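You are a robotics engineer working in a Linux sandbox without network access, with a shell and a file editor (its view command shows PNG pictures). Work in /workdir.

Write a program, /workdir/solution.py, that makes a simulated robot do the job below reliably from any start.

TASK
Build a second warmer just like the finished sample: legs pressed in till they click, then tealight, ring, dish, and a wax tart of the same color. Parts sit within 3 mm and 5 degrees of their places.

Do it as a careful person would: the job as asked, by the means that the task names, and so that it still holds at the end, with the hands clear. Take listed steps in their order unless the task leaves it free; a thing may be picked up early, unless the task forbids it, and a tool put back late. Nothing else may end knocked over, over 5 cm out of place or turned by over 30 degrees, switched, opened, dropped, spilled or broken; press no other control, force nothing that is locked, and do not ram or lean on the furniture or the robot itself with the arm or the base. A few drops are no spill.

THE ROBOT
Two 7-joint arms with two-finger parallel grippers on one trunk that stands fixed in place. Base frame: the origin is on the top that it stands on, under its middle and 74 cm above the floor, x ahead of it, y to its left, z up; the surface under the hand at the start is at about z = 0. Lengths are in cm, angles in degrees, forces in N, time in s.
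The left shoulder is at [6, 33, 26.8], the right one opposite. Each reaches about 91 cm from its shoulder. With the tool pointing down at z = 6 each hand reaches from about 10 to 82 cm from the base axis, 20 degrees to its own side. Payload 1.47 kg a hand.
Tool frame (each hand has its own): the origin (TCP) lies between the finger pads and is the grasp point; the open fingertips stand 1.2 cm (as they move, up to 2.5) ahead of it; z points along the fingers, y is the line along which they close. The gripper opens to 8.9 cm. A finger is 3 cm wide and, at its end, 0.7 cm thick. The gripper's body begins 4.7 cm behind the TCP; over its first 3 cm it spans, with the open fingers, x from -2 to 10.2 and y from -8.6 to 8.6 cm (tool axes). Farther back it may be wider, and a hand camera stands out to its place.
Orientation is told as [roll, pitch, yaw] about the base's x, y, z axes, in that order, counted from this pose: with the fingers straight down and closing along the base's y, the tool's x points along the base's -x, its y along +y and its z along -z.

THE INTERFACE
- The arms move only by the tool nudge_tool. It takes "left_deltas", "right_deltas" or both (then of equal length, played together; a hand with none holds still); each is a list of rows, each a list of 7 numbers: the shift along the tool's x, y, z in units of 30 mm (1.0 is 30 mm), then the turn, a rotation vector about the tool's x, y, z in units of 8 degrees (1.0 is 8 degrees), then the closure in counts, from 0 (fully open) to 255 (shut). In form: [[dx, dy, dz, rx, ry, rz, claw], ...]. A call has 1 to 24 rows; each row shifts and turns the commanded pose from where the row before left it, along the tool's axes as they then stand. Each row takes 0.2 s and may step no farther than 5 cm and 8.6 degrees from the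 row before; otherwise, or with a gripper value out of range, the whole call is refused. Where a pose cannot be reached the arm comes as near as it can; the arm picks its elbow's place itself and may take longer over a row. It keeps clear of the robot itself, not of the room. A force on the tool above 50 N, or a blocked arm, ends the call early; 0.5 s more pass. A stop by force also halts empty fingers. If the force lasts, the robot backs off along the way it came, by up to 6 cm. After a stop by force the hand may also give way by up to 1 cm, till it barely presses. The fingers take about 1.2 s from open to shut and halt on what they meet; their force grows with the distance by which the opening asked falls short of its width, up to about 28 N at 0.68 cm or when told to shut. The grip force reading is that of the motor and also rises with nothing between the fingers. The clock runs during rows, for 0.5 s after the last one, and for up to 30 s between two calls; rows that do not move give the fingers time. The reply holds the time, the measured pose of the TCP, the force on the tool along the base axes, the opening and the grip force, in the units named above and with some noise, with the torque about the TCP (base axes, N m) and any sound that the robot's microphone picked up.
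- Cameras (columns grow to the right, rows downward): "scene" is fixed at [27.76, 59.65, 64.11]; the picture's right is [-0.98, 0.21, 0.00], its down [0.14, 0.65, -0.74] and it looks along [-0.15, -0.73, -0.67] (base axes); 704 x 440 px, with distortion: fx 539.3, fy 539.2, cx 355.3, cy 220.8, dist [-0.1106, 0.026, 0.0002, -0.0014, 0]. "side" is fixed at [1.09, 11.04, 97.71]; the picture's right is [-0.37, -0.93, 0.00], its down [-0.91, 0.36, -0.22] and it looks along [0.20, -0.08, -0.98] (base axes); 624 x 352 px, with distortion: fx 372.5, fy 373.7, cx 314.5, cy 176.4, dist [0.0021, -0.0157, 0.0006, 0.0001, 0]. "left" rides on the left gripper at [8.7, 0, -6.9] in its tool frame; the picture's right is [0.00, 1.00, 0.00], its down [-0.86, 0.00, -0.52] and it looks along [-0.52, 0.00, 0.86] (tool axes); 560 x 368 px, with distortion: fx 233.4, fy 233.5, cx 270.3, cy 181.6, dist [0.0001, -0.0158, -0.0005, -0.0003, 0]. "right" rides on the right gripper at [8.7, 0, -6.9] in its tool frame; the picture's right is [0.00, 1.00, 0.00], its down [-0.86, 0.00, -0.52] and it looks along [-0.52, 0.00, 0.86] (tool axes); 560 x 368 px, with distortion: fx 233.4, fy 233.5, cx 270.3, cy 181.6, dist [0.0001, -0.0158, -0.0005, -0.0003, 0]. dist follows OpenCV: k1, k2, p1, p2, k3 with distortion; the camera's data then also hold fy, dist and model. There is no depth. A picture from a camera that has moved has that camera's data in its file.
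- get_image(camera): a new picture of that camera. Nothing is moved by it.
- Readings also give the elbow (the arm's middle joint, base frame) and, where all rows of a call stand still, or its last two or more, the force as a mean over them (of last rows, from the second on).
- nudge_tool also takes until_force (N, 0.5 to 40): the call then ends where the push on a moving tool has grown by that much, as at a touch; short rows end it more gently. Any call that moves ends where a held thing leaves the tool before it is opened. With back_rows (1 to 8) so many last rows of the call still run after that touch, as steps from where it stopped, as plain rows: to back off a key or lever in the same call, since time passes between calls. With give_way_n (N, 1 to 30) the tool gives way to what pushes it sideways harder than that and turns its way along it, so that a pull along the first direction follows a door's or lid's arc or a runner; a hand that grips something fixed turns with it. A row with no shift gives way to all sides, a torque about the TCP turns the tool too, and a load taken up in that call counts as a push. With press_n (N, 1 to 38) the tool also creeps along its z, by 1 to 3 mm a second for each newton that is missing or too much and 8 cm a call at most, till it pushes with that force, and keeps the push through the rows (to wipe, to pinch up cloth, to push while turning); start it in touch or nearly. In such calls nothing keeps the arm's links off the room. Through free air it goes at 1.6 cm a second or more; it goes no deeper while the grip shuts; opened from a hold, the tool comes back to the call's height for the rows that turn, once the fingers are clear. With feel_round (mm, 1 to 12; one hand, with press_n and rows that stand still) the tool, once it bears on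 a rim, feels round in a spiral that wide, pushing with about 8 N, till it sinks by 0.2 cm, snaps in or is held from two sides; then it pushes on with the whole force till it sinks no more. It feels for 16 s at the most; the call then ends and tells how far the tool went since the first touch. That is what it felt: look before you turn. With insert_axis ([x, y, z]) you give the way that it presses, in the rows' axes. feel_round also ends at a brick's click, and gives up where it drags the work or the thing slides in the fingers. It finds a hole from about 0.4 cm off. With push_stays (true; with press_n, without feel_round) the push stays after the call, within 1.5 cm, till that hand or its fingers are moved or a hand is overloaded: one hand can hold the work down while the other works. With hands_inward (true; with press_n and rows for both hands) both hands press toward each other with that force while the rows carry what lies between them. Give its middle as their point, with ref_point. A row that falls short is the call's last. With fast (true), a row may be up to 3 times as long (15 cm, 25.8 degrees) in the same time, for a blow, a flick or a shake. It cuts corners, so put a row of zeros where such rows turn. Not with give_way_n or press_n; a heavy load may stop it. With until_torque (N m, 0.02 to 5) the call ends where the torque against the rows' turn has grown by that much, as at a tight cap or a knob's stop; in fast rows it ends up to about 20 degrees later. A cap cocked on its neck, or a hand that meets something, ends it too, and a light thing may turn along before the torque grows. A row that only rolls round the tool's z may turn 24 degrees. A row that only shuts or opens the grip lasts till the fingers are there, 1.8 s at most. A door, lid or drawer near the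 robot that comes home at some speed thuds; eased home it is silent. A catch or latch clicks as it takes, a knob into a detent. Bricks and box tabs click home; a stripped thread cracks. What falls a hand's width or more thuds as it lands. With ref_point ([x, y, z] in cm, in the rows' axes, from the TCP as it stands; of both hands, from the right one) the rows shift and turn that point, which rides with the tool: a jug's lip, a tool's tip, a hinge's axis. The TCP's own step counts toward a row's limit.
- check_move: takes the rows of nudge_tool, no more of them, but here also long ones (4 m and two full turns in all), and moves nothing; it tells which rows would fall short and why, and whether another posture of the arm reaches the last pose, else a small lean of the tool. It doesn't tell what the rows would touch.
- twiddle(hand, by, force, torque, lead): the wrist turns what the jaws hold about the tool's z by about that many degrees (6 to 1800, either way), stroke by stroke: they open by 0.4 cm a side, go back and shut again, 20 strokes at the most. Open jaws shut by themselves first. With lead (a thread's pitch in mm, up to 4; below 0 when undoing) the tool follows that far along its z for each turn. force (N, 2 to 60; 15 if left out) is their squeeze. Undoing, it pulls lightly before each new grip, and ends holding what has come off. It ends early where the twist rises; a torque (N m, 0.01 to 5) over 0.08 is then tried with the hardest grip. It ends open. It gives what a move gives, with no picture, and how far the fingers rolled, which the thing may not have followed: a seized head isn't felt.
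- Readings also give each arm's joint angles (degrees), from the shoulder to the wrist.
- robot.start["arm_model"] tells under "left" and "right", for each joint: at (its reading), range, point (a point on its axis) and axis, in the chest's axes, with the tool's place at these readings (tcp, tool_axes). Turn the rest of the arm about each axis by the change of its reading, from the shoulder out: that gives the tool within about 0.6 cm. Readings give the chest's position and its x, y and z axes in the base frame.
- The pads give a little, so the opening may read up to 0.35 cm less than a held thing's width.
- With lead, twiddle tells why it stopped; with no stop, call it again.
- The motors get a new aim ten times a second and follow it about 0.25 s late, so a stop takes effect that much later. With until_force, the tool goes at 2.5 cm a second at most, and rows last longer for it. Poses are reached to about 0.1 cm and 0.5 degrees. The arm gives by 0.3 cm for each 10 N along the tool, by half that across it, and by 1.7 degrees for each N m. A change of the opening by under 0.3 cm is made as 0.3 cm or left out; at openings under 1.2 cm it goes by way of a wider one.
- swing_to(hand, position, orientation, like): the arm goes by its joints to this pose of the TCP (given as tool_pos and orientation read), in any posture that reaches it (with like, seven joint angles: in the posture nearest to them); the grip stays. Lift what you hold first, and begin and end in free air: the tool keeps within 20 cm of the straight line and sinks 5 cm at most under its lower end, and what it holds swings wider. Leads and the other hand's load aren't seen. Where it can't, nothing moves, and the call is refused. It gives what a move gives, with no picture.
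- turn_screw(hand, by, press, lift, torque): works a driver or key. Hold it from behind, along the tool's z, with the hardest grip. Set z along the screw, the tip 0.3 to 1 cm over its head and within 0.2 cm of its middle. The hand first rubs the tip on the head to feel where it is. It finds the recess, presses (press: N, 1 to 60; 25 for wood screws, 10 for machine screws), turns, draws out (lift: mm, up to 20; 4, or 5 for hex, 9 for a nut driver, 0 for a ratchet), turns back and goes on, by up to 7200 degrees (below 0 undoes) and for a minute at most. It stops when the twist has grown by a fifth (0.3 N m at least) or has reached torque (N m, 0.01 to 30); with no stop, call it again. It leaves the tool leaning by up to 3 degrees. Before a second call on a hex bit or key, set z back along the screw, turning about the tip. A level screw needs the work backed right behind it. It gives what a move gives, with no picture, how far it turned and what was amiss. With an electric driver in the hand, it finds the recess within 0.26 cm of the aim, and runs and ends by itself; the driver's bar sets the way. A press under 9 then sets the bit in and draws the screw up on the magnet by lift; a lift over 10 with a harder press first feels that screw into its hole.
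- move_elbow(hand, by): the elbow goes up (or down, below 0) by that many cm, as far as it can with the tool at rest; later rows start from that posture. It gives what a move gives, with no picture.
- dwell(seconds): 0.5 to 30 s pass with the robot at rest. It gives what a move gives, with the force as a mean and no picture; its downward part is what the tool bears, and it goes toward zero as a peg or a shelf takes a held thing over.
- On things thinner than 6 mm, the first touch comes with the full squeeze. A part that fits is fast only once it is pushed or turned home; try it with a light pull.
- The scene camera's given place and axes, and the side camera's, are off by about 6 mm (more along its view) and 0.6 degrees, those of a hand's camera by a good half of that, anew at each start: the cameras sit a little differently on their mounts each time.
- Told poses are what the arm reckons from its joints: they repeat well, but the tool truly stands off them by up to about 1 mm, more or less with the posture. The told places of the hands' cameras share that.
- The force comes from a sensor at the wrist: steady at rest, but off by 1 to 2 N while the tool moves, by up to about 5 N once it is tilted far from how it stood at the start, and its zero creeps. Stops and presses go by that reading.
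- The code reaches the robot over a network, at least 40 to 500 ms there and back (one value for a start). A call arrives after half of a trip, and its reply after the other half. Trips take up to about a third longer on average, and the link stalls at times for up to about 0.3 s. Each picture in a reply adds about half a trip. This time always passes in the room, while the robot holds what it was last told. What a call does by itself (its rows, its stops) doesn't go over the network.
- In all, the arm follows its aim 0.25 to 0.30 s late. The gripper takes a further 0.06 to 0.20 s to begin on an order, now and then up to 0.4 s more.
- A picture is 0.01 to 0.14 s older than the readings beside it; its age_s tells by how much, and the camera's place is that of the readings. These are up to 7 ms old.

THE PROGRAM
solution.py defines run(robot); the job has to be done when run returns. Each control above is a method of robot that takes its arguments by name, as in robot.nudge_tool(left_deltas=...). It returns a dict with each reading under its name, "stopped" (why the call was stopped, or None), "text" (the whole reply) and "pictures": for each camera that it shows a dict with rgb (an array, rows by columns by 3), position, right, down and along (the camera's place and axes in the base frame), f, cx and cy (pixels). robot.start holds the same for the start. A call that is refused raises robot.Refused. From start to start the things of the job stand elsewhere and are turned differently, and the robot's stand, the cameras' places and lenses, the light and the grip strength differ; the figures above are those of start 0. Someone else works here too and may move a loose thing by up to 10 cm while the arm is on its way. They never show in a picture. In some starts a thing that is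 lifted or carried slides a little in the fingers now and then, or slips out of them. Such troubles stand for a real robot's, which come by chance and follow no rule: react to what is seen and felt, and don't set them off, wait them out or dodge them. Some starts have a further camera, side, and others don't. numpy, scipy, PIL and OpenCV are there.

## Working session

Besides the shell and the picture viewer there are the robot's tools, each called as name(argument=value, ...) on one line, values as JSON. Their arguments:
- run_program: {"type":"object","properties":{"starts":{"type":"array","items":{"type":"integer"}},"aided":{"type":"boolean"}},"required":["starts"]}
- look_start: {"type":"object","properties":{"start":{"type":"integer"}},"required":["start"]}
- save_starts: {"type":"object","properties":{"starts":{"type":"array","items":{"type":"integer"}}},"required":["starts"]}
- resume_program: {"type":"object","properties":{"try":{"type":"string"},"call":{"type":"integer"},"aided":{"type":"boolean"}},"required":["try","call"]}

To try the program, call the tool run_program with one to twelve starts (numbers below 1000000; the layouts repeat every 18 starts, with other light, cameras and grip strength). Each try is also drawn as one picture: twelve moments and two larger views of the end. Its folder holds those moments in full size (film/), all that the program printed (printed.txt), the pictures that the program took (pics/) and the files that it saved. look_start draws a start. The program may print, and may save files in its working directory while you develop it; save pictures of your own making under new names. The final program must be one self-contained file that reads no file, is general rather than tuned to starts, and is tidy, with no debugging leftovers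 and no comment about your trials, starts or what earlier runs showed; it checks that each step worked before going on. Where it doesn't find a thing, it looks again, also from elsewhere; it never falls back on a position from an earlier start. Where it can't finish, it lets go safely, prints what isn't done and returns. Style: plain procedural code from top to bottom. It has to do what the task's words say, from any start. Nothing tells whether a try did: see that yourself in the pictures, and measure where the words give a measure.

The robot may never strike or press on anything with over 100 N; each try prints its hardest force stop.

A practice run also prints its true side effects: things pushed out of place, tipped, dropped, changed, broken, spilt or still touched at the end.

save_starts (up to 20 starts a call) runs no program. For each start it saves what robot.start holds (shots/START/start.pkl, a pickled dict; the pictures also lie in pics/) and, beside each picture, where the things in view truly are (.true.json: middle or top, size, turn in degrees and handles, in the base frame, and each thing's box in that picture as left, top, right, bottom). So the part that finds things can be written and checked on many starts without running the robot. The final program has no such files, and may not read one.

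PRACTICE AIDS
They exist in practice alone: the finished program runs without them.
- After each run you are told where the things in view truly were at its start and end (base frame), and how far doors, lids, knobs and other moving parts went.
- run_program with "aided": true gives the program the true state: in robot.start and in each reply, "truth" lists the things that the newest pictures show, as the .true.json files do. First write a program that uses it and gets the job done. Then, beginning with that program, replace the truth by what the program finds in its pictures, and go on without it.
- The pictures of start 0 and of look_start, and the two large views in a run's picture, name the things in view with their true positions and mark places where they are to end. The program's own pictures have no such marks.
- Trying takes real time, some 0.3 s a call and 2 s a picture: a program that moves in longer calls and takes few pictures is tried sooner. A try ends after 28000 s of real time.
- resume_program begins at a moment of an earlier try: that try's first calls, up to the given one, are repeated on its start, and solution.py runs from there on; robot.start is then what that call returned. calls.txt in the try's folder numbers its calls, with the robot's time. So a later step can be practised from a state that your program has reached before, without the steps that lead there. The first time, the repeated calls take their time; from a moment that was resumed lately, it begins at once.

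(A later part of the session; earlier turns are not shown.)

View /workdir/dev/v.png

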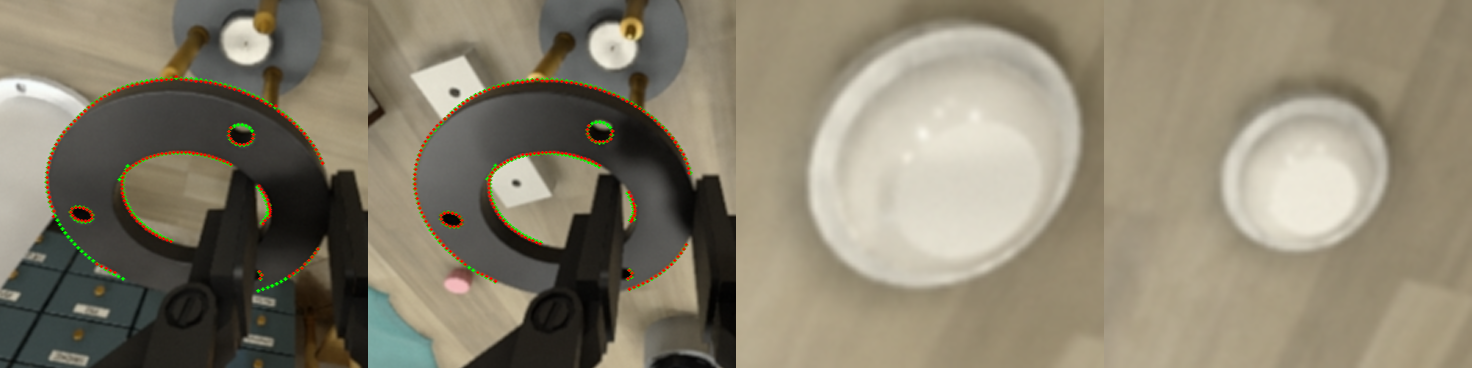

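```bash
cd /workdir; wc -l dev/p*.py; cat dev/p0_head.py dev/p1_motion.py
```

```text
   92 dev/p0_head.py
  164 dev/p1_motion.py
  357 dev/p2_see.py
  271 dev/p3_plan.py
  805 dev/p4_job.py
   66 dev/p9_dev.py
 1755 total
"""Build a wax warmer like the sample: three legs, tealight, ring, dish and a matching wax tart.

Lengths are in cm and angles in degrees.  A pose is a pair (position, axes), with the axes as
the columns of a matrix.  Everything is found with the two hand cameras.
"""
from collections import namedtuple
from contextlib import suppress
from itertools import product
from types import SimpleNamespace

import cv2
import numpy as np
from scipy import ndimage
from scipy.spatial.transform import Rotation

# The robot
HANDS = ("right", "left")
SIDE = {"left": 1, "right": -1}
SHOULDER = {"left": np.array([6.0, 33.0, 26.8]), "right": np.array([6.0, -33.0, 26.8])}
TOOL_DOWN = np.diag([-1.0, 1.0, -1.0])
CAMERA_AT = np.array([8.7, 0.0, -6.9])
CAMERA_ALONG = np.array([-0.517, 0.0, 0.856])
FULL_OPENING = 8.87
WRIST_RADIUS = 5.2
ROBOT_FEET = ((0, 0), (6, 33), (6, -33))
ROBOT_BALLS = np.array([(0, 0, 1, 5.2), (4.6, 1.4, 9, 1.9), (4.6, -1.4, 9, 1.9), (1.5, 0, 8, 3.2)]
                       + [(-1.5, 0, height, 2.5) for height in range(10, 60, 3)]
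                       + [(6, y, height, 4.4) for y in (33, -33) for height in range(2, 28, 3)])
PARKING = ((12.0, 80.0, 255), (20.0, 62.0, 230))
SURVEY_VIEWS = ((34, 8, 0), (36, 40, 150), (34, 24, 210), (30, 50, 270))
MOUNT_SPREAD = np.array([0.4, 0.4, 0.7, 0.007, 0.007, 0.007])
UP = np.array([0.0, 0.0, 1.0])
WORK_AREA = ((-2, 78), (-82, 70))
CELL = 0.3

# The parts.  A part's pose is that of the middle of its foot; seat is the foot's height in the
# finished warmer.  The fingers take it depth below its top, open to gape and then reading width.
# From hover above the seat, the camera sees both the held part and the warmer.
Part = namedtuple("Part", "radius height seat depth gape width hover")
PARTS = {
    "leg": Part(0.8, 9.2, 1.7, 4.0, 3.2, 1.2, 3.5),
    "tealight": Part(1.9, 2.1, 1.65, 1.0, 5.4, 3.73, 11.5),
    "ring": Part(4.5, 0.8, 9.6, 0.68, 4.0, 2.45, 9.5),
    "dish": Part(3.0, 2.6, 8.8, 1.0, 7.4, 5.9, 8.5),
    "tart": Part(1.5, 1.7, 9.3, 0.9, 4.6, 2.95, 7.0),
}
LEG_SHOULDER = 7.9
END_GRIPS = ((0.3, -35), (0.3, -25), (0.0, -12), (-0.3, 0), (0.0, 12), (0.6, 25),
             (8.4, -35), (8.4, -25), (9.0, -12), (8.6, 0), (9.5, 0), (8.8, 12), (8.6, 25))
FINGER_STOP = {"dish": 10.4, "tart": 11.05}
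BULK_HEIGHT = 27.0

# How things look from afar.  Each zone is a ring round the thing's axis: its height, inner and
# outer radius, a kind of surface, and the shares of that surface that count as wrong and as right.
LOOKS = {
    "sample": [(15, 0, 1.1, "colored", 0.2, 0.8), (15, 3.3, 4.2, "grey", 0.2, 0.7), (15.3, 1.9, 3.0, "grey", 0.3, 0.8)],
    "base": [(2.4, 0, 5.2, "dark", 0.4, 0.9), (2.4, 6.2, 7.5, "dark", 0.8, 0.25)],
    "ring": [(1.2, 2.8, 4.2, "dark", 0.3, 0.85), (1.2, 0, 1.9, "dark", 0.8, 0.25), (1.2, 5.0, 6.0, "dark", 0.8, 0.25)],
    "dish": [(2.4, 0, 1.9, "white", 0.1, 0.6), (2.4, 2.1, 2.9, "white", 0.2, 0.8), (2.4, 3.6, 4.6, "white", 0.5, 0.1),
             (2.4, 0, 2.5, "brass", 0.1, 0.02)],
    "tealight": [(1.9, 0, 1.5, "white", 0.3, 0.9), (1.9, 2.1, 3.0, "white", 0.5, 0.1)],
    "tart": [(1.5, 0, 1.2, "wax", 0.2, 0.9), (1.5, 2.2, 3.0, "wax", 0.5, 0.1)],
    "leg": [(3.5, 0, 0.5, "brass", 0.05, 0.5), (6, 0, 0.5, "brass", 0.05, 0.5), (8.5, 0, 0.5, "brass", 0.05, 0.5),
            (6, 1.3, 2.2, "brass", 0.6, 0.35), (2, 1.2, 2.3, "white", 0.1, 0.4)],
    "fallen leg": [(0.7, 0, 0.45, "brass", 0.2, 0.7), (0.7, 3, 4, "brass", 0.02, 0.1), (0.7, 1.3, 3.8, "wood", 0.2, 0.6)],
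}

# How things look from near.  An edge is the outline of a profile of (radius, height) turned round
# an upright axis.  Inside it the channel is higher (sign 1) or lower (-1) than outside, or either (0).
Edge = namedtuple("Edge", "profile channel sign side at weight solid", defaults=(0, (0, 0, 0), 1.0, False))
NEAR, FAR = 1, -1
HOLES = [(3.6, 0.0, 0.0), (-1.8, 3.118, 0.0), (-1.8, -3.118, 0.0)]
LEG_PROFILE = ((0.78, 0.7), (0.78, 0.9), (0.58, 1.3), (0.58, 7.9), (0.28, 7.9), (0.28, 8.7), (0.08, 9.2))
EDGES = {
    "base": [Edge(((5.48, 2.4),), "blue", 1, FAR), Edge(((5.48, 2.4),), "light", 0, NEAR),
             Edge(((1.98, 2.4),), "light", -1, FAR, weight=0.5)]
            + [Edge(((0.41, 2.4),), "light", -1, at=hole, weight=3.0) for hole in HOLES],
    "leg": [Edge(LEG_PROFILE, "blue", -1, solid=True), Edge(LEG_PROFILE[:2], "blue", -1, NEAR, weight=2.0)],
    "tealight": [Edge(((1.69, 1.95),), "light", 1)],
    "ring": [Edge(((2.5, 0.8),), "light", 1, NEAR), Edge(((2.5, 0.0),), "light", 1, FAR)]
            + [Edge(((0.35, 0.8),), "light", -1, at=hole, weight=2.0) for hole in HOLES]
            + [Edge(((4.5, 0.0), (4.5, 0.8)), "light", -1)],
    "dish": [Edge(((2.69, 2.6),), "light", -1), Edge(((3.0, 2.6),), "light", 1)],
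    "tart": [Edge(((1.215, 0.0), (1.425, 1.7)), "tint", 1)],
}

now = SimpleNamespace()


class Setback(Exception):
    """A step did not work out; the text tells what was amiss."""


# ---------------------------------------------------------------- poses

def turn(axis, degrees):
    return Rotation.from_euler(axis, degrees, degrees=True).as_matrix()


def spin(vector):
    return Rotation.from_rotvec(vector).as_matrix()


def spin_between(first, second):
    """Rotation vector, in the first axes, that leads to the second."""
    return Rotation.from_matrix(first.T @ second).as_rotvec()


def unit(vector):
    return vector / (np.linalg.norm(vector) + 1e-9)


def bearing(vector):
    return float(np.degrees(np.arctan2(vector[1], vector[0])))


def heading(degrees):
    return np.array([np.cos(np.radians(degrees)), np.sin(np.radians(degrees)), 0.0])


def gap(first, second):
    """Distance between two points, seen from above."""
    return float(np.hypot(first[0] - second[0], first[1] - second[1]))


def chain(outer, inner):
    return outer[0] + outer[1] @ inner[0], outer[1] @ inner[1]


def place(pose, points):
    return pose[0] + np.asarray(points, float) @ pose[1].T


def inverse(pose):
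    return -pose[1].T @ pose[0], pose[1].T


def raised(pose, height):
    return pose[0] + height * UP, pose[1]


def backed(pose, distance):
    return pose[0] - distance * pose[1][:, 2], pose[1]


def lying(position, direction):
    """The pose of a part that lies with its axis in this direction and its x axis upward."""
    across = unit(np.cross(direction, UP))
    return position, np.array([np.cross(across, direction), across, direction]).T


def tool_axes(yaw, lean=0.0):
    """Fingers down and camera behind; a lean above 0 tips the fingers toward the camera's side."""
    return turn("z", yaw) @ turn("y", lean) @ TOOL_DOWN


def tool_yaw(axes):
    return bearing(axes[:, 1]) - 90


def tip_length(opening):
    """How far the fingertips stand ahead of the TCP."""
    return float(np.interp(opening, [0, 2, 3.8, 5, 6, 7.5, 8.9], [2.5, 2.55, 2.47, 2.33, 2.15, 1.77, 1.25]))


def wrist_wind(hand, pose, near=180.0):
    """Turn of the wrist: its joint ends at 0 and 360, where the camera faces the shoulder."""
    wrist = pose[0] - 24.7 * pose[1][:, 2]
    wind = SIDE[hand] * (tool_yaw(pose[1]) - bearing(wrist - SHOULDER[hand]))
    return near + (wind - near + 180) % 360 - 180


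def wrist_balls(hand, pose):
    """Points along the wrist's pitch axis, whose housing stands out toward the shoulder."""
    along, joint = pose[1][:, 2], pose[0] - 24.7 * pose[1][:, 2]
    across = unit(np.cross(along, (SHOULDER[hand] - joint) * [1, 1, 0]))
    return joint + 7.6 * np.cross(across, along) + np.outer((0, -4.5, 4.5), across)


def wrist_fold(reach, along):
    """How well the hand is folded back from the line of the forearm; near 0 the wrist may flip over."""
    length, outward = np.linalg.norm(reach), unit(reach * [1, 1, 0])
    slope = np.arcsin(reach[2] / length) - np.arccos(np.clip((344 + length ** 2) / (70.2 * length), -1, 1)) - 0.22
    return along @ (np.sin(slope) * outward - np.cos(slope) * UP) + 0.5 * abs(along @ np.cross(UP, outward))


def strain(hand, pose):
    """How awkward a pose is for the arm: 0 when easy, infinite when out of the question."""
    reach, wind = wrist_balls(hand, pose)[0] - SHOULDER[hand], abs(wrist_wind(hand, pose) - 180)
    length = np.linalg.norm(reach)
    if not 10.4 < length < 63.5 or wind > 168:
        return np.inf
    fold = wrist_fold(reach, pose[1][:, 2])
    if fold < 0.1:
        return np.inf
    return max(0, length - 57) / 4 + max(0, 20 - length) / 4 + max(0, wind - 140) / 15 + 5 * max(0, 0.3 - fold)


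# ---------------------------------------------------------------- moving

def measured(hand):
    angles = now.reading[hand + "_orientation"]
    return np.array(now.reading[hand + "_tool_pos"], float), turn("xyz", angles) @ TOOL_DOWN


def opening(hand):
    return now.reading[hand + "_gripper_width"]


def rows_through(hand, poses, step, swing):
    """Rows that lead from the hand's aim through the poses, each within step and swing."""
    rows, (position, axes) = [], now.aim[hand]
    for next_position, next_axes in poses:
        shift, twist = next_position - position, spin_between(axes, next_axes)
        count = int(max(np.linalg.norm(shift) / step, np.degrees(np.linalg.norm(twist)) / swing)) + 1
        for _ in range(count):
            row = np.r_[axes.T @ shift / count / 3, np.degrees(twist) / count / 8]
            rows.append([float(value) for value in row] + [now.claw[hand]])
            axes = axes @ spin(twist / count)
        position, axes = next_position, next_axes
    return rows


def play(hand, rows, **options):
    now.parked.discard(hand)
    now.reading = now.robot.nudge_tool(**{hand + "_deltas": rows}, **options)
    now.clicked = now.clicked or any(sound in str(now.reading.get("heard")) for sound in ("snap", "click"))
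    return now.reading


def move(hand, poses, step=4.5, **options):
    """Go through the poses in straight lines, and tell whether the last one was reached."""
    rows = rows_through(hand, poses, step, 8.0)
    for first in range(0, len(rows), 24):
        if play(hand, rows[first:first + 24], **options)["stopped"]:
            break
    goal, (position, axes) = poses[-1], measured(hand)
    twist = spin_between(goal[1], axes)
    arrived = (not now.reading["stopped"] and np.linalg.norm(position - goal[0]) < 0.5
               and np.linalg.norm(twist) < np.radians(3))
    # The joints settle a little off their aim each time, so the aim follows the readings only slowly.
    trust = 0.35 if arrived and np.linalg.norm(position - goal[0]) < 0.2 else 1.0
    now.aim[hand] = goal[0] + trust * (position - goal[0]), goal[1] @ spin(trust * twist)
    return arrived


def nudge(hand, shift, twist):
    """One short step from wherever the hand is told to be: a shift by the base axes, a turn by its own."""
    row = np.r_[measured(hand)[1].T @ shift / 3, np.degrees(twist) / 8]
    play(hand, [[float(value) for value in row] + [now.claw[hand]]])
    now.aim[hand] = measured(hand)


def set_opening(hand, width):
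    now.claw[hand] = int(np.interp(width, [0, 0.8, 1.89, 5.41, 7.21, FULL_OPENING], [255, 230, 200, 100, 50, 0]))
    play(hand, [[0, 0, 0, 0, 0, 0, now.claw[hand]]])
```

```bash
cd /workdir; cat dev/p2_see.py
```

```text
# ---------------------------------------------------------------- pictures

def take_picture(hand):
    shot = now.robot.get_image(camera=hand)["pictures"][hand]
    return develop(hand, shot, measured(hand), opening(hand))


def develop(hand, shot, tool, width):
    """Tell a picture's colors relative to the table's wood, and mask the hand's own fingers."""
    rgb = cv2.GaussianBlur(np.asarray(shot["rgb"], np.float32), (0, 0), 0.7) + 2
    axes = np.array([shot["right"], shot["down"], shot["along"]], float).T
    picture = SimpleNamespace(
        hand=hand, tool=tool, told=(np.array(shot["position"], float), axes),
        focal=np.array([shot["f"], shot.get("fy", shot["f"])]), middle=np.array([shot["cx"], shot["cy"]]),
        lens=shot.get("dist", [0] * 5), clear=np.ones(rgb.shape[:2], np.float32))
    half, tip = width / 2, tip_length(width)
    finger = [(half - 0.1, tip), (half + 0.8, tip), (half + 1.5, tip - 2), (half - 0.1, tip - 4.6), (half + 1.9, tip - 4.6)]
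    link = [(half + 0.6, tip - 3.6), (half + 2.2, tip - 3.6), (half / 2 + 5.5, -4.7), (half / 2 + 0.8, -4.7)]
    for side in (-1, 1):
        for depth, section in ((1.65, finger), (1.4, link)):
            cover(picture, place(tool, [(x, side * y, z) for x in (-depth, depth) for y, z in section]))
    picture.clear[-22:] = 0
    red, green, blue = np.moveaxis(rgb, 2, 0)
    wood = (picture.clear > 0) & (np.abs(blue / red - 0.74) < 0.16) & (np.abs((red + blue) / green - 1.9) < 0.14)
    wood = wood if wood.sum() > 2000 else picture.clear > 0
    picture.glare = ramp(rgb.max(2), 245, 253) * ramp(rgb.min(2), 205, 230)
    level = np.median(green[wood])
    red, green, blue = (color / np.median(color[wood] / green[wood]) / level for color in (red, green, blue))
    picture.light, picture.blue, picture.rose = (red + green + blue) / 3, blue - red, red + blue - 2 * green
    return picture


def camera_pose(picture, mount=None):
    mount = now.mount[picture.hand] if mount is None else mount
    return chain(picture.told, (mount[:3], spin(mount[3:])))


def project(picture, points, mount=None):
    """Pixels at which the points are seen; points beside or behind the lens land far outside."""
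    position, axes = camera_pose(picture, mount)
    local = (points - position) @ axes
    x, y = (np.clip(local[..., k] / np.maximum(local[..., 2], 0.01), -2, 2) for k in (0, 1))
    k1, k2, p1, p2, k3 = picture.lens
    square = np.minimum(x * x + y * y, 3)
    radial = 1 + square * (k1 + square * (k2 + square * k3))
    bent = (x * radial + 2 * p1 * x * y + p2 * (square + 2 * x * x),
            y * radial + 2 * p2 * x * y + p1 * (square + 2 * y * y))
    return np.stack(bent, -1) * picture.focal + picture.middle


def cover(picture, points):
    hull = cv2.convexHull(np.round(project(picture, points)).astype(np.int32))
    cv2.fillConvexPoly(picture.clear, hull, 0)


def pick(image, pixels):
    """The image's values at these pixels, 0 outside."""
    grid = pixels.reshape(len(pixels), -1, 2).astype(np.float32)
    return cv2.remap(image, grid, None, cv2.INTER_LINEAR).reshape(pixels.shape[:-1])


def ramp(values, low, high):
    return np.clip((values - low) / (high - low), 0, 1)


def channel(picture, name):
    """An image of the picture by name; the kinds of surface are told from 0 to 1."""
    if not hasattr(picture, name):
        setattr(picture, name, np.float32(surface(picture, name)))
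    return getattr(picture, name)


def surface(picture, name):
    blue, rose = picture.blue / (picture.light + 0.03), picture.rose / (picture.light + 0.03)
    if name == "tint":
        return (picture.blue * now.wax[0] + picture.rose * now.wax[1]) / np.hypot(*now.wax)
    if name == "wax":
        alike = ramp(np.hypot(blue - now.wax[0], rose - now.wax[1]) / np.hypot(*now.wax), 0.8, 0.45)
        return np.maximum(alike, 0.6 * picture.glare)
    if name == "vivid":
        grey = np.clip(blue, -0.05, 0.3)
        return ramp(np.hypot(blue - grey, rose - 0.25 * grey), 0.1, 0.22)
    if name == "colored":
        return np.maximum(channel(picture, "vivid"), 0.6 * picture.glare)
    if name == "brass":
        return ramp(-blue, 0.15, 0.35) * ramp(-rose, 0.03, 0.1)
    if name == "grey":
        return ramp(blue, 0.04, 0.12) * (1 - channel(picture, "vivid"))
    if name == "bare":
        return cv2.erode(cv2.blur(channel(picture, "wood"), (3, 3)), np.ones((5, 5)))
    if name == "wood":
        return ramp(np.hypot(blue + 0.04, rose), 0.18, 0.11) * ramp(blue, 0.11, 0.06) * ramp(picture.light, 0.15, 0.3)
    wood = channel(picture, "wood") + 1e-3
    around = cv2.blur(picture.light * wood, (61, 61)) / cv2.blur(wood, (61, 61))
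    if name == "dark":
        return np.maximum(channel(picture, "grey"), ramp(picture.light / around, 0.5, 0.3)) * ramp(picture.light / around, 1.1, 0.9)
    return channel(picture, "grey") * ramp(picture.light / around, 0.95, 1.15)


# ---------------------------------------------------------------- searching from afar

def disc(inner, outer):
    reach = int(outer / CELL) + 1
    radius = CELL * np.hypot(*np.mgrid[-reach:reach + 1, -reach:reach + 1])
    kernel = ramp(radius, outer + CELL / 2, outer - CELL / 2) * ramp(radius, inner - CELL / 2, inner + CELL / 2)
    return np.float32(kernel / kernel.sum())


def grid_around(middle, reach):
    xs, ys = (np.arange(max(low, centre - reach), min(high, centre + reach), CELL)
              for centre, (low, high) in zip(middle, WORK_AREA))
    return np.stack(np.meshgrid(xs, ys, [0.0], indexing="ij"), -1)[:, :, 0]


def likeness(picture, zones, grid):
    """How well each place of the grid shows these zones, and how much the picture's say counts there."""
    score, say = 1.0, 1.0
    for height in {zone[0] for zone in zones}:
        pixels = project(picture, grid + height * UP)
        clear = pick(picture.clear, pixels)
        for _, inner, outer, name, low, high in (zone for zone in zones if zone[0] == height):
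            kernel = disc(inner or -1, outer)
            seen = cv2.filter2D(clear, -1, kernel)
            share = cv2.filter2D(pick(channel(picture, name), pixels) * clear, -1, kernel) / (seen + 1e-3)
            score, say = score * ramp(share, low, high), np.minimum(say, ramp(seen, 0.5, 0.9))
    sight = camera_pose(picture)[0] - grid
    return score, say * (sight[..., 2] / np.linalg.norm(sight, axis=-1)) ** 4


def spot(name, pictures, middle=(35, 0), reach=100):
    """Places on the table where the pictures show this look, as (score, position), best first."""
    grid = grid_around(middle, reach)
    if min(grid.shape[:2]) < 3:
        return []
    scores, says = np.array([likeness(picture, LOOKS[name], grid) for picture in pictures]).swapaxes(0, 1)
    if len(pictures) > 1:
        scores = ndimage.maximum_filter(scores, (1, 3, 3))
    score = ndimage.gaussian_filter((scores * says).sum(0) / (says.sum(0) + 0.15), 1.0)
    peaks = np.argwhere((score == ndimage.maximum_filter(score, 9)) & (score > 0.08))
    return sorted(((score[i, j], grid[i, j]) for i, j in peaks), key=lambda peak: -peak[0])


def brass_bar(picture, middle, reach):
    """The ends of the longest streak of brass near this place, taken to lie on the table, or None."""
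    grid = grid_around(middle, reach) + 0.7 * UP
    brass = pick(channel(picture, "brass") * picture.clear, project(picture, grid))
    offsets, bars = np.moveaxis(np.mgrid[-18:19, -18:19] * CELL, 0, -1), []
    for angle in range(0, 180, 3):
        along, across = (np.abs(offsets @ heading(angle + side)[:2]) for side in (0, 90))
        core, flanks = (along < 4.2) & (across < 0.45), (along < 5.4) & (np.abs(across - 1.3) < 0.35)
        score = cv2.filter2D(brass, -1, np.float32(core / core.sum() - flanks / flanks.sum()))
        bars.append((score.max(), angle, grid.reshape(-1, 3)[score.argmax()]))
    score, angle, position = max(bars, key=lambda bar: bar[0])
    note("bar", score, angle, position)  # dev
    return position + np.outer([-4.2, 4.2], heading(angle)) if score > 0.25 else None


def cross_bars(pictures, bars):
    """The middle and the direction of a rod that two pictures show as these streaks."""
    eyes = [camera_pose(picture)[0] for picture in pictures]
    normals = [unit(np.cross(*(bar - eye))) for eye, bar in zip(eyes, bars)]
    direction = unit(np.cross(*normals))
    sights = [np.cross(normal, bar.mean(0) - eye) for normal, bar, eye in zip(normals, bars, eyes)]
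    planes = np.array(normals + [0.2 * unit(sight) for sight in sights])
    return np.linalg.lstsq(planes, (planes * (eyes + eyes)).sum(1), rcond=None)[0], direction


def clutter(pictures, points, name="bare"):
    """For each point just over the table: 1 where no picture shows bare wood behind it."""
    bare, seen = 0.0, 0.0
    for picture in pictures:
        pixels = project(picture, points)
        clear = pick(picture.clear, pixels)
        bare, seen = np.maximum(bare, clear * pick(channel(picture, name), pixels)), np.maximum(seen, clear)
    return (1 - bare) * (0.3 + 0.7 * seen)


def map_bulky_things(pictures, known):
    """For each cell of the table, its distance from big things that are none of the known ones."""
    grid = grid_around((35, 0), 100)
    cores = ndimage.distance_transform_edt(clutter(pictures, grid + 0.5 * UP, "wood") > 0.6) * CELL > 3.4
    for position in known:
        cores &= np.linalg.norm(grid[..., :2] - position[:2], axis=-1) > 6.5
    labels, count = ndimage.label(ndimage.distance_transform_edt(~cores) * CELL < 4)
    taken = np.zeros(cores.shape, np.uint8)
    for label in range(1, count + 1):
        cv2.fillConvexPoly(taken, cv2.convexHull(np.int32(np.argwhere(labels == label)[:, ::-1])), 1)
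    return (ndimage.distance_transform_edt(1 - taken) - ndimage.distance_transform_edt(taken)) * CELL


def wax_color(pictures, position):
    """The color of the tart at this position, from where it shows most clearly."""
    points = np.vstack([circle(radius, 0) for radius in (0.3, 0.6, 0.9)]) + position
    colors = []
    for picture in pictures:
        pixels = project(picture, points)
        pixels = pixels[(pick(picture.clear, pixels) > 0.9) & (pick(channel(picture, "vivid"), pixels) > 0.5)]
        if len(pixels) > 100:
            light = pick(picture.light, pixels) + 0.03
            colors.append([np.median(pick(image, pixels) / light) for image in (picture.blue, picture.rose)])
    colors.sort(key=lambda color: -np.hypot(color[0] - 0.2, color[1] - 0.05))
    return np.median(colors[:3], axis=0) if colors else None


# ---------------------------------------------------------------- measuring from near

def circle(radius, height):
    angles = np.linspace(0, 2 * np.pi, 60, endpoint=False)
    return np.stack([radius * np.cos(angles), radius * np.sin(angles), np.full(60, height)], 1)


def cylinder(radius, bottom, top):
    return np.vstack([circle(radius, bottom), circle(radius, top)])


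def outline(picture, pose, points):
    """Points along the outline of a convex body as the picture sees it: in the body's frame,
    as pixels, and the outward normals there."""
    pixels = project(picture, place(pose, points))
    order = cv2.convexHull(np.float32(pixels), returnPoints=False)[:, 0]
    order = np.r_[order, order[0]]
    sides = np.diff(pixels[order], axis=0)
    lengths = np.linalg.norm(sides, axis=1) + 1e-6
    way = np.r_[0, np.cumsum(np.minimum(lengths, 25))]
    count = int(np.clip(way[-1] / 2.5, 8, 160))
    along = np.interp((np.arange(count) + 0.5) / count * way[-1], way, np.arange(len(way)))
    index, share = along.astype(int), (along % 1)[:, None]
    marks = points[order[index]] * (1 - share) + points[order[index + 1]] * share
    normals = sides[index] @ [[0, -1], [1, 0]] / lengths[index, None]
    return marks, project(picture, place(pose, marks)), normals


def visible_marks(picture, edges, pose):
    """For each edge, the marks on it that the picture can see.  Later solids hide earlier edges."""
    eye = place(inverse(pose), camera_pose(picture)[0])
    found, solids = [], []
    for edge in edges[::-1]:
        circles = [circle(*level) + edge.at for level in edge.profile]
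        pieces = [outline(picture, pose, np.vstack(circles[k:k + 2])) for k in range(max(len(circles) - 1, 1))]
        marks, pixels, normals = (np.vstack(column) for column in zip(*pieces))
        facing = ((marks - edge.at) * (eye - marks))[:, :2].sum(1)
        keep = (pick(picture.clear, pixels + 2 * normals) > 0.99) & (facing * edge.side >= 0)
        for margin, bodies in ((-0.3, pieces if len(pieces) > 1 else []), (2.0, solids)):
            for _, border, outward in bodies:
                keep &= (pixels @ outward.T - (border * outward).sum(1)).max(1) > margin
        solids += pieces if edge.solid else []
        if keep.any() and edge.weight:
            found.append(SimpleNamespace(picture=picture, edge=edge, marks=marks[keep], pixels=pixels[keep],
                                         normals=normals[keep]))
    return found


def contrast(run, offsets):
    """How sharply the run's channel steps the right way at its marks, moved by each of the offsets."""
    image, pixels = channel(run.picture, run.edge.channel), run.pixels[:, None] + offsets
    across = 0.75 * run.normals[:, None]
    step = pick(image, pixels - across) - pick(image, pixels + across)
    return run.edge.sign * step if run.edge.sign else np.abs(step)


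def pull_in(runs, reach):
    """The shift in the picture that lays the marks best on its edges, and how well they lie then."""
    shifts = np.mgrid[-reach:reach + 1, -reach:reach + 1].reshape(2, -1).T
    weight = sum(run.edge.weight * len(run.marks) for run in runs) + 10
    score = sum(run.edge.weight * np.tanh(contrast(run, shifts) / 0.07).sum(0) for run in runs) / weight
    score = score - 0.1 * (shifts ** 2).sum(1) / reach ** 2
    return np.max(score), shifts[np.argmax(score)]


def trace(run, shift, reach):
    """Find the true edge next to each mark of the run."""
    steps = np.arange(-reach, reach + 0.1, 0.5)
    strength = contrast(run, shift + steps[:, None] * run.normals[:, None])
    best = np.clip(np.argmax(strength * np.exp(-0.5 * (steps / reach) ** 2), 1), 1, len(steps) - 2)
    before, peak, after = (strength[np.arange(len(best)), best + k] for k in (-1, 0, 1))
    way = steps[best] + 0.5 * np.clip(0.5 * (after - before) / np.maximum(2 * peak - before - after, 1e-6), -1, 1)
    run.found = run.pixels + shift + way[:, None] * run.normals
    run.trust = ramp(peak, 0.015, 0.06) * (np.abs(way) < reach - 0.5)


def fit(edges, pictures, guesses, spread, reach=12):
    """Lay a body's edges on the pictures, beginning from the likeliest of the guessed poses.
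    Gives the share of the edges that were found, and the pose."""
    guesses = sorted(guesses, key=lambda guess: -pull_in(visible_marks(pictures[-1], edges, guess), reach)[0])
    return max((refine(edges, pictures, guess, spread, reach) for guess in guesses[:3]), key=lambda result: result[0])


def fit_any_turn(edges, pictures, guesses, spread):
    """The same for a body with holes or legs that may be turned any way round its axis."""
    round_edges = [edge for edge in edges if not any(edge.at[:2])]
    other_edges = [edge for edge in edges if any(edge.at[:2])]
    _, (position, axes) = fit(round_edges, pictures, guesses, spread)
    turned = [(position, axes @ turn("z", angle)) for angle in range(0, 360, 4)]
    best = max(turned, key=lambda pose: pull_in(visible_marks(pictures[-1], other_edges, pose), 2)[0])
    return refine(edges, pictures, best, spread, 3)


def refine(edges, pictures, guess, spread, reach, calibrate=False):
    """spread tells how far the guess may be off: three shifts and three turns, by the base axes.
    With calibrate, the mount of the pictures' camera is fitted too."""
    scale = np.r_[spread[:3], np.radians(spread[3:]), calibrate * MOUNT_SPREAD, np.full(len(edges), 0.4)]
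    values, free = np.zeros(len(scale)), np.flatnonzero(scale)

    def pose_at(values):
        change = values[:6] * scale[:6]
        return guess[0] + change[:3], spin(change[3:]) @ guess[1]

    def misses(values):
        pose, change = pose_at(values), values * scale
        mount = change[6:12] if calibrate else None
        return np.concatenate([((project(run.picture, place(pose, run.marks), mount) - run.found) * run.normals).sum(1)
                               + change[12 + edges.index(run.edge)] for run in runs])

    for window in (5, 4, 3, 2, 2):
        runs = []
        for picture in pictures:
            seen = visible_marks(picture, edges, pose_at(values))
            shift = pull_in(seen, reach)[1] if window == 5 else np.zeros(2)
            for run in seen:
                trace(run, shift, window)
            runs += seen
        if not runs:
            return 0.0, guess
        trust = np.concatenate([run.trust * run.edge.weight for run in runs])
        miss = misses(values)
        slopes = np.stack([(misses(values + 1e-3 * np.eye(len(scale))[k]) - miss) / 1e-3 for k in free], 1)
        step = np.zeros(len(free))
        for slack in np.array([100, 1, 0.5, 0.3, 0.2, 0.2]) * window:
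            weighted = slopes.T * trust / (1 + ((miss + slopes @ step) / slack) ** 2)
            step = -np.linalg.solve(weighted @ slopes + np.eye(len(free)), weighted @ miss + values[free])
        values[free] += step
        values[12:] = np.clip(values[12:], -2, 2)
        if calibrate:
            now.mount[pictures[0].hand] = values[6:12] * scale[6:12]
    now.swell = values[12:] * 0.4  # dev
    weights, off_axis = (np.concatenate([np.full(len(run.marks), value(run.edge)) for run in runs])
                         for value in (lambda edge: edge.weight, lambda edge: any(edge.at[:2])))
    found = trust * (np.abs(misses(values)) < 0.9)
    shares = [found[group].sum() / (weights[group].sum() + 5) for group in (off_axis, ~off_axis) if group.any()]
    return float(min(found.sum() / (weights.sum() + 5), 1.5 * min(shares))), pose_at(values)


def look(hand):
    """Take a picture.  Where the hand holds a part, see how that sits by now, and blank it out."""
    picture, load = take_picture(hand), now.load
    if load and load.hand == hand:
        part, expected = PARTS[load.kind], chain(picture.tool, load.pose)
        guesses = [raised(expected, -slide) for slide in np.arange(0, part.depth + 0.5, 0.4)]
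        spread = {"leg": (0.07, 0.07, 0.4, 1, 1, 0), "ring": (0.3, 0.3, 0.3, 3, 3, 4)}.get(load.kind, (0.05, 0.05, 0.4, 0, 0, 0))
        quality, pose = fit(EDGES[load.kind], [picture], guesses, spread, 4)
        note("load", load.kind, quality, pose[0] - expected[0], "in tool", chain(inverse(picture.tool), pose)[0], pose[0], truth=load.kind)  # dev
        if quality > 0.4:
            load.pose = chain(inverse(picture.tool), pose)
        cover(picture, place(pose, cylinder(part.radius + 0.2, 0, part.height)))
    return picture
```

```bash
cd /workdir; cat dev/p3_plan.py
```

```text
# ---------------------------------------------------------------- keeping clear

def hand_boxes(width):
    """The hand as boxes in the tool frame: their middles and half sizes."""
    half, tip = width / 2, tip_length(width)
    spans = [(-1.6, 1.6, half, half + 0.8, tip - 1.3, tip), (-1.6, 1.6, half, half + 1.9, tip - 4.6, tip - 1.3),
             (-1.4, 1.4, half, half / 2 + 5.3, -4.7, tip - 4), (-2, 2.9, 0, 5.4, -8, -4.7), (-5.6, 5.5, 0, 5.4, -28, -8),
             (7.4, 11.3, 0, 1.5, -9.5, -6.3), (3, 9, 0, 1.2, -12, -8.5)]
    spans = np.reshape(spans, (-1, 3, 2))
    middles, halves = spans.mean(2), np.diff(spans)[..., 0] / 2
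    return np.vstack([middles, middles * [1, -1, 1]]), np.vstack([halves, halves])


def hand_corners(pose, width):
    middles, halves = hand_boxes(width)
    return place(pose, (middles[:, None] + halves[:, None] * (np.indices((2, 2, 2)).reshape(3, -1).T * 2 - 1)).reshape(-1, 3))


def lowest_tip(pose, width):
    """The height of the lowest corner of the fingertips."""
    return place(pose, list(product((-1.6, 1.6), (-width / 2 - 0.8, width / 2 + 0.8), [tip_length(width)])))[:, 2].min()


def off_the_table(pose, width):
    """The pose, raised as far as needed for the fingertips to stay clear of the table."""
    return raised(pose, max(0, 0.12 - lowest_tip(pose, width)))


def obstacles(without=None):
    """The tall things that are known, as balls (x, y, z, radius), but for those at one position."""
    def balls(position, levels, size):
        return [(*(position + point), size) for level in levels for point in circle(*level)[::3 if level[0] else 60]]

    things = [(leg, balls(leg * [1, 1, 0], [(0, height) for height in (2.6, 4, 5.5, 7, 8.5, 9.8)], 0.8)) for leg in now.standing]
    things.append((now.sample, balls(now.sample, [(7.5, 3), (4.6, 6), (3.6, 9), (3.6, 11.5), (3.6, 14.2), (1.5, 14.2)], 1.3)))
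    levels = [(4.6, 1.5), (2, 1.5)] + [(3.6, 10), (1.5, 10.5)] * ("ring" in now.placed)
    built = balls(now.base[0], levels, 1.0)
    for hole in now.filled:
        built += balls(place(now.base, HOLES[hole]), [(0, height) for height in (2.9, 4.2, 5.7, 7.2, 8.7, 10.2)], 0.8)
    things.append((now.base[0], built))
    kept = [ball for position, group in things if without is None or gap(position, without) > 2 for ball in group]
    return np.vstack([ROBOT_BALLS, np.reshape(kept, (-1, 4))])


def tight_obstacles():
    """The same without the margins round low things, for work on a leg that has rolled up to one."""
    balls = obstacles()
    balls = balls[(balls[:, 2] > 3.5) | (np.linalg.norm(balls[:, :2] - now.sample[:2], axis=1) > 8)]
    balls[balls[:, 2] < 2, 3] -= 0.4
    return balls


def room_around(points, balls):
    return (np.linalg.norm(points[..., None, :] - balls[:, :3], axis=-1) - balls[:, 3]).min()


def clearance(pose, width, balls):
    middles, halves = hand_boxes(width)
    outside = np.abs(place(inverse(pose), balls[:, :3])[:, None] - middles) - halves
    return (np.linalg.norm(np.maximum(outside, 0), axis=-1).min(1) - balls[:, 3]).min()


def bulk_distance(points):
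    cells = (points[:, :2] - np.array(WORK_AREA)[:, 0]) / CELL
    return ndimage.map_coordinates(now.bulk, cells.T, order=0, mode="nearest")


def hazard(hand, pose, width, balls):
    """The cost of a pose, from its strain and from how near the hand comes to other things."""
    cost = strain(hand, pose)
    if cost == np.inf:
        return cost
    corners, wrist = hand_corners(pose, width), wrist_balls(hand, pose)
    room = min(clearance(pose, width, balls), room_around(wrist, balls) - WRIST_RADIUS)
    if room < 0.4 or corners[:, 2].min() < 0.05:
        return np.inf
    bulk_room = min(np.maximum(bulk_distance(points), points[:, 2] - BULK_HEIGHT).min() - radius
                    for points, radius in ((corners, 0), (wrist, WRIST_RADIUS)))
    for other, failed in now.failures:
        apart = np.linalg.norm(failed[0] - pose[0])
        cost += 3 * (other == hand and apart < 5 and np.trace(failed[1].T @ pose[1]) > 2.6) + 3 * (apart < 1.2)
    return cost + 0.6 * max(0, 2.5 - room) + np.clip(3 - bulk_room, 0, 16)


# ---------------------------------------------------------------- travelling

def route(hand, start, goal):
    """Poses that lead up, across in front of the robot and over everything, and down to the goal."""
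    near = now.reading[hand + "_joint angles"][6] + 180 if start is now.aim[hand] else 180
    winds = wrist_wind(hand, start, near), wrist_wind(hand, goal)
    if gap(start[0], goal[0]) < 2 and np.linalg.norm(spin_between(start[1], goal[1])) < 0.15:
        return [goal]
    yaws = tool_yaw(start[1]), tool_yaw(goal[1])
    bearings = [bearing(pose[0] - 24.7 * pose[1][:, 2] - SHOULDER[hand]) for pose in (start, goal)]
    sweep = bearings[1] - bearings[0] + SIDE[hand] * (winds[1] - winds[0])
    leans = turn("z", -yaws[0]) @ start[1], turn("z", -yaws[1]) @ goal[1]
    count = int(np.clip(max(gap(start[0], goal[0]) / 15, abs(sweep) / 70), 0, 4)) + 1
    shares = np.linspace(0, 1, count + 1)
    positions = start[0] + shares[:, None] * (goal[0] - start[0])
    for position in positions[1:-1]:
        if abs(position[1]) < 52:
            position[0] = max(position[0], 27.0 if abs(position[1]) > 10 else 19.0)

    def pose_at(share):
        position = np.array([np.interp(share, shares, column) for column in positions.T])
        return position, turn("z", yaws[0] + share * sweep) @ leans[0] @ spin(share * spin_between(*leans))

    balls = obstacles()[len(ROBOT_BALLS):] if now.base else None
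    heights = [max(safe_height(hand, pose_at(np.clip(share + step / count, 0, 1)), balls)
                   for step in np.linspace(-1, 1, 9)) for share in shares]
    return [raised(pose_at(share), max(height - position[2], 0))
            for share, height, position in zip(shares, heights, positions)] + [goal]


def safe_height(hand, pose, balls):
    """How high the TCP has to be here for the hand and its load to pass over things."""
    if balls is None:
        return 34.0
    points = np.vstack([hand_corners(pose, opening(hand)), wrist_balls(hand, pose) - WRIST_RADIUS * UP])
    loaded = now.load and now.load.hand == hand
    if loaded:
        part = PARTS[now.load.kind]
        points = np.vstack([points, place(chain(pose, now.load.pose), cylinder(part.radius, 0, part.height)[::10])])
    near = np.linalg.norm(points[:, None, :2] - balls[:, :2], axis=-1) < balls[:, 3] + 5
    tops = np.maximum((near * (balls[:, 2] + balls[:, 3])).max(1), BULK_HEIGHT * (bulk_distance(points) < 3))
    return pose[0][2] + (np.maximum(tops, 3.0 if loaded else 11.0) + 2.0 - points[:, 2]).max()


def detour(hand, start, goal):
    """A longer route, on which the wrist turns well away from the robot."""
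    hubs = []
    for position, axes in (start, goal):
        swing = turn("z", -30 * SIDE[hand] - bearing(position - SHOULDER[hand]))
        hubs.append((SHOULDER[hand] + 42 * heading(-30 * SIDE[hand]) + 3 * UP, swing @ axes))
    return route(hand, start, hubs[0])[:-1] + route(hand, *hubs)[1:-1] + route(hand, hubs[1], goal)[1:]


def sidestep(hand, start, goal):
    """A route on which the hand first draws back, and away from the other arm."""
    back = backed(start, 4.0)
    aside = back[0] + 6 * unit((back[0] - SHOULDER[other_hand(hand)]) * [1, 1, 0]), back[1]
    is_free = now.base and clearance(raised(aside, -3.0), opening(hand), obstacles()) > 0.5
    return [back, aside, *route(hand, aside, goal)] if is_free else route(hand, start, goal)


def checked_route(hand, goal, then=()):
    """Ask the robot for a route on which the hand gets to the goal, and then to further poses; else None."""
    for plan in (route, detour, sidestep):
        poses = plan(hand, now.aim[hand], goal)
        try:
            text = now.robot.check_move(**{hand + "_deltas": rows_through(hand, [*poses, *then], 200.0, 170.0)})["text"]
        except now.robot.Refused:
            continue
        vnote("check", hand, plan.__name__, goal[0], tool_yaw(goal[1]), [round(p[0][2]) for p in poses], text[:260])  # dev
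        if "fall short" not in text:
            return poses
        if "no clear posture" in text or (plan is detour and "other arm" not in text):
            break
    return None


def travel(hand, poses):
    """Follow a route.  Its last stretch, down among the things, ends at a touch."""
    goal, arrived = poses[-1], False
    for stage, options in ((poses[:-1], {}), (poses[-1:], {"until_force": 7})):
        if stage:
            arrived = move(hand, stage, **options)
            check_load()
            if now.reading["stopped"]:
                now.lost = now.lost or gap(goal[0], now.base[0]) < 20
                give_up(hand, goal, f"the {hand} arm was stopped")
    if not arrived and not move(hand, [goal], until_force=7):
        give_up(hand, goal, f"the {hand} arm fell short of its goal")


def raise_elbow(hand):
    now.reading = now.robot.move_elbow(hand=hand, by=20)
    now.aim[hand] = measured(hand)


def unwind(hand):
    """Bring the arm back to the posture that it began in, high over the table, if it can get there."""
    move(hand, [raised(now.aim[hand], max(0, 38 - now.aim[hand][0][2]))])
    with suppress(now.robot.Refused):
        now.reading = now.robot.swing_to(hand=hand, position=[36.0, 22.0 * SIDE[hand], 40.0], orientation=[0.0, 0.0, 0.0],
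                                         like=now.robot.start[hand + "_joint angles"])
    now.aim[hand] = measured(hand)


def park(hand):
    if hand not in now.parked:
        x, y, yaw = now.parking[0]
        goal = np.array([x, y * SIDE[hand], 33.0]), tool_axes(yaw * SIDE[hand])
        poses = checked_route(hand, goal)
        if not poses:
            unwind(hand)
        travel(hand, poses or route(hand, now.aim[hand], goal))
        raise_elbow(hand)
        now.parked.add(hand)


def out_of_reach(text):
    """The idle arm may be in the way, so the next try parks it elsewhere."""
    now.parking.reverse()
    now.parked.clear()
    raise Setback(text)


def other_hand(hand):
    return "left" if hand == "right" else "right"


def make_room(hand):
    park(other_hand(hand))


def go_to(hand, goal, then=()):
    """Go to the goal if that and the further poses are in reach, and tell whether they are."""
    make_room(hand)
    poses = checked_route(hand, goal, then)
    if poses:
        travel(hand, poses)
    return bool(poses)


def effort(hand, pose):
    """A small cost for getting to a pose, so that near ones and the hand at work come first."""
    wind = wrist_wind(hand, pose)
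    if hand in now.parked:
        return 2.5 + abs(wind - 180) / 300
    return abs(wind - wrist_wind(hand, now.aim[hand])) / 400 + abs(wind - 180) / 300


def at_wind(wind):
    """A cost for views, which favors those with the wrist at this turn."""
    return lambda hand, pose: abs(wrist_wind(hand, pose) - wind) / 30


def from_side(target, side):
    """A cost for views, which favors those from this side of the target."""
    return lambda hand, pose: effort(hand, pose) + max(0, 10 - (place(pose, CAMERA_AT) - target) @ side) / 3


def look_at(target, distance, hands=HANDS, view_cost=effort):
    """Take a picture of the target from about this distance."""
    balls, views = obstacles(), []
    blocking = obstacles(without=target)
    for hand, yaw, lean, farther in product(hands, range(0, 360, 15), (0, 15, 30, -15), (0, 6, 14, 24)):
        axes = tool_axes(yaw, lean)
        pose = target - axes @ (CAMERA_AT + CAMERA_ALONG * (distance + farther)), axes
        cost = hazard(hand, pose, FULL_OPENING, balls)
        if cost < np.inf and clearance(pose, FULL_OPENING, balls) > 1.5:
            sight = np.linspace(target, place(pose, CAMERA_AT), 15)[2:]
            cost += abs(lean) / 15 + farther / 5 + max(0, 3 - room_around(sight, blocking))
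            views.append((cost + view_cost(hand, pose), hand, pose))
    for _, hand, pose in shortlist(views):
        if go_to(hand, pose):
            return look(hand)
    out_of_reach("no view of the place could be reached")


def shortlist(choices, count=25):
    """The cheapest of each hand's choices (cost, hand, ...), spread out, the better hand's first."""
    choices = sorted((choice for choice in choices if choice[0] < np.inf), key=lambda choice: choice[0])
    listed = []
    for hand in dict.fromkeys(choice[1] for choice in choices):
        own = [choice for choice in choices if choice[1] == hand]
        listed += [own[rank - 1] for rank in np.unique(np.geomspace(1, len(own), count).round().astype(int))]
    return listed
```

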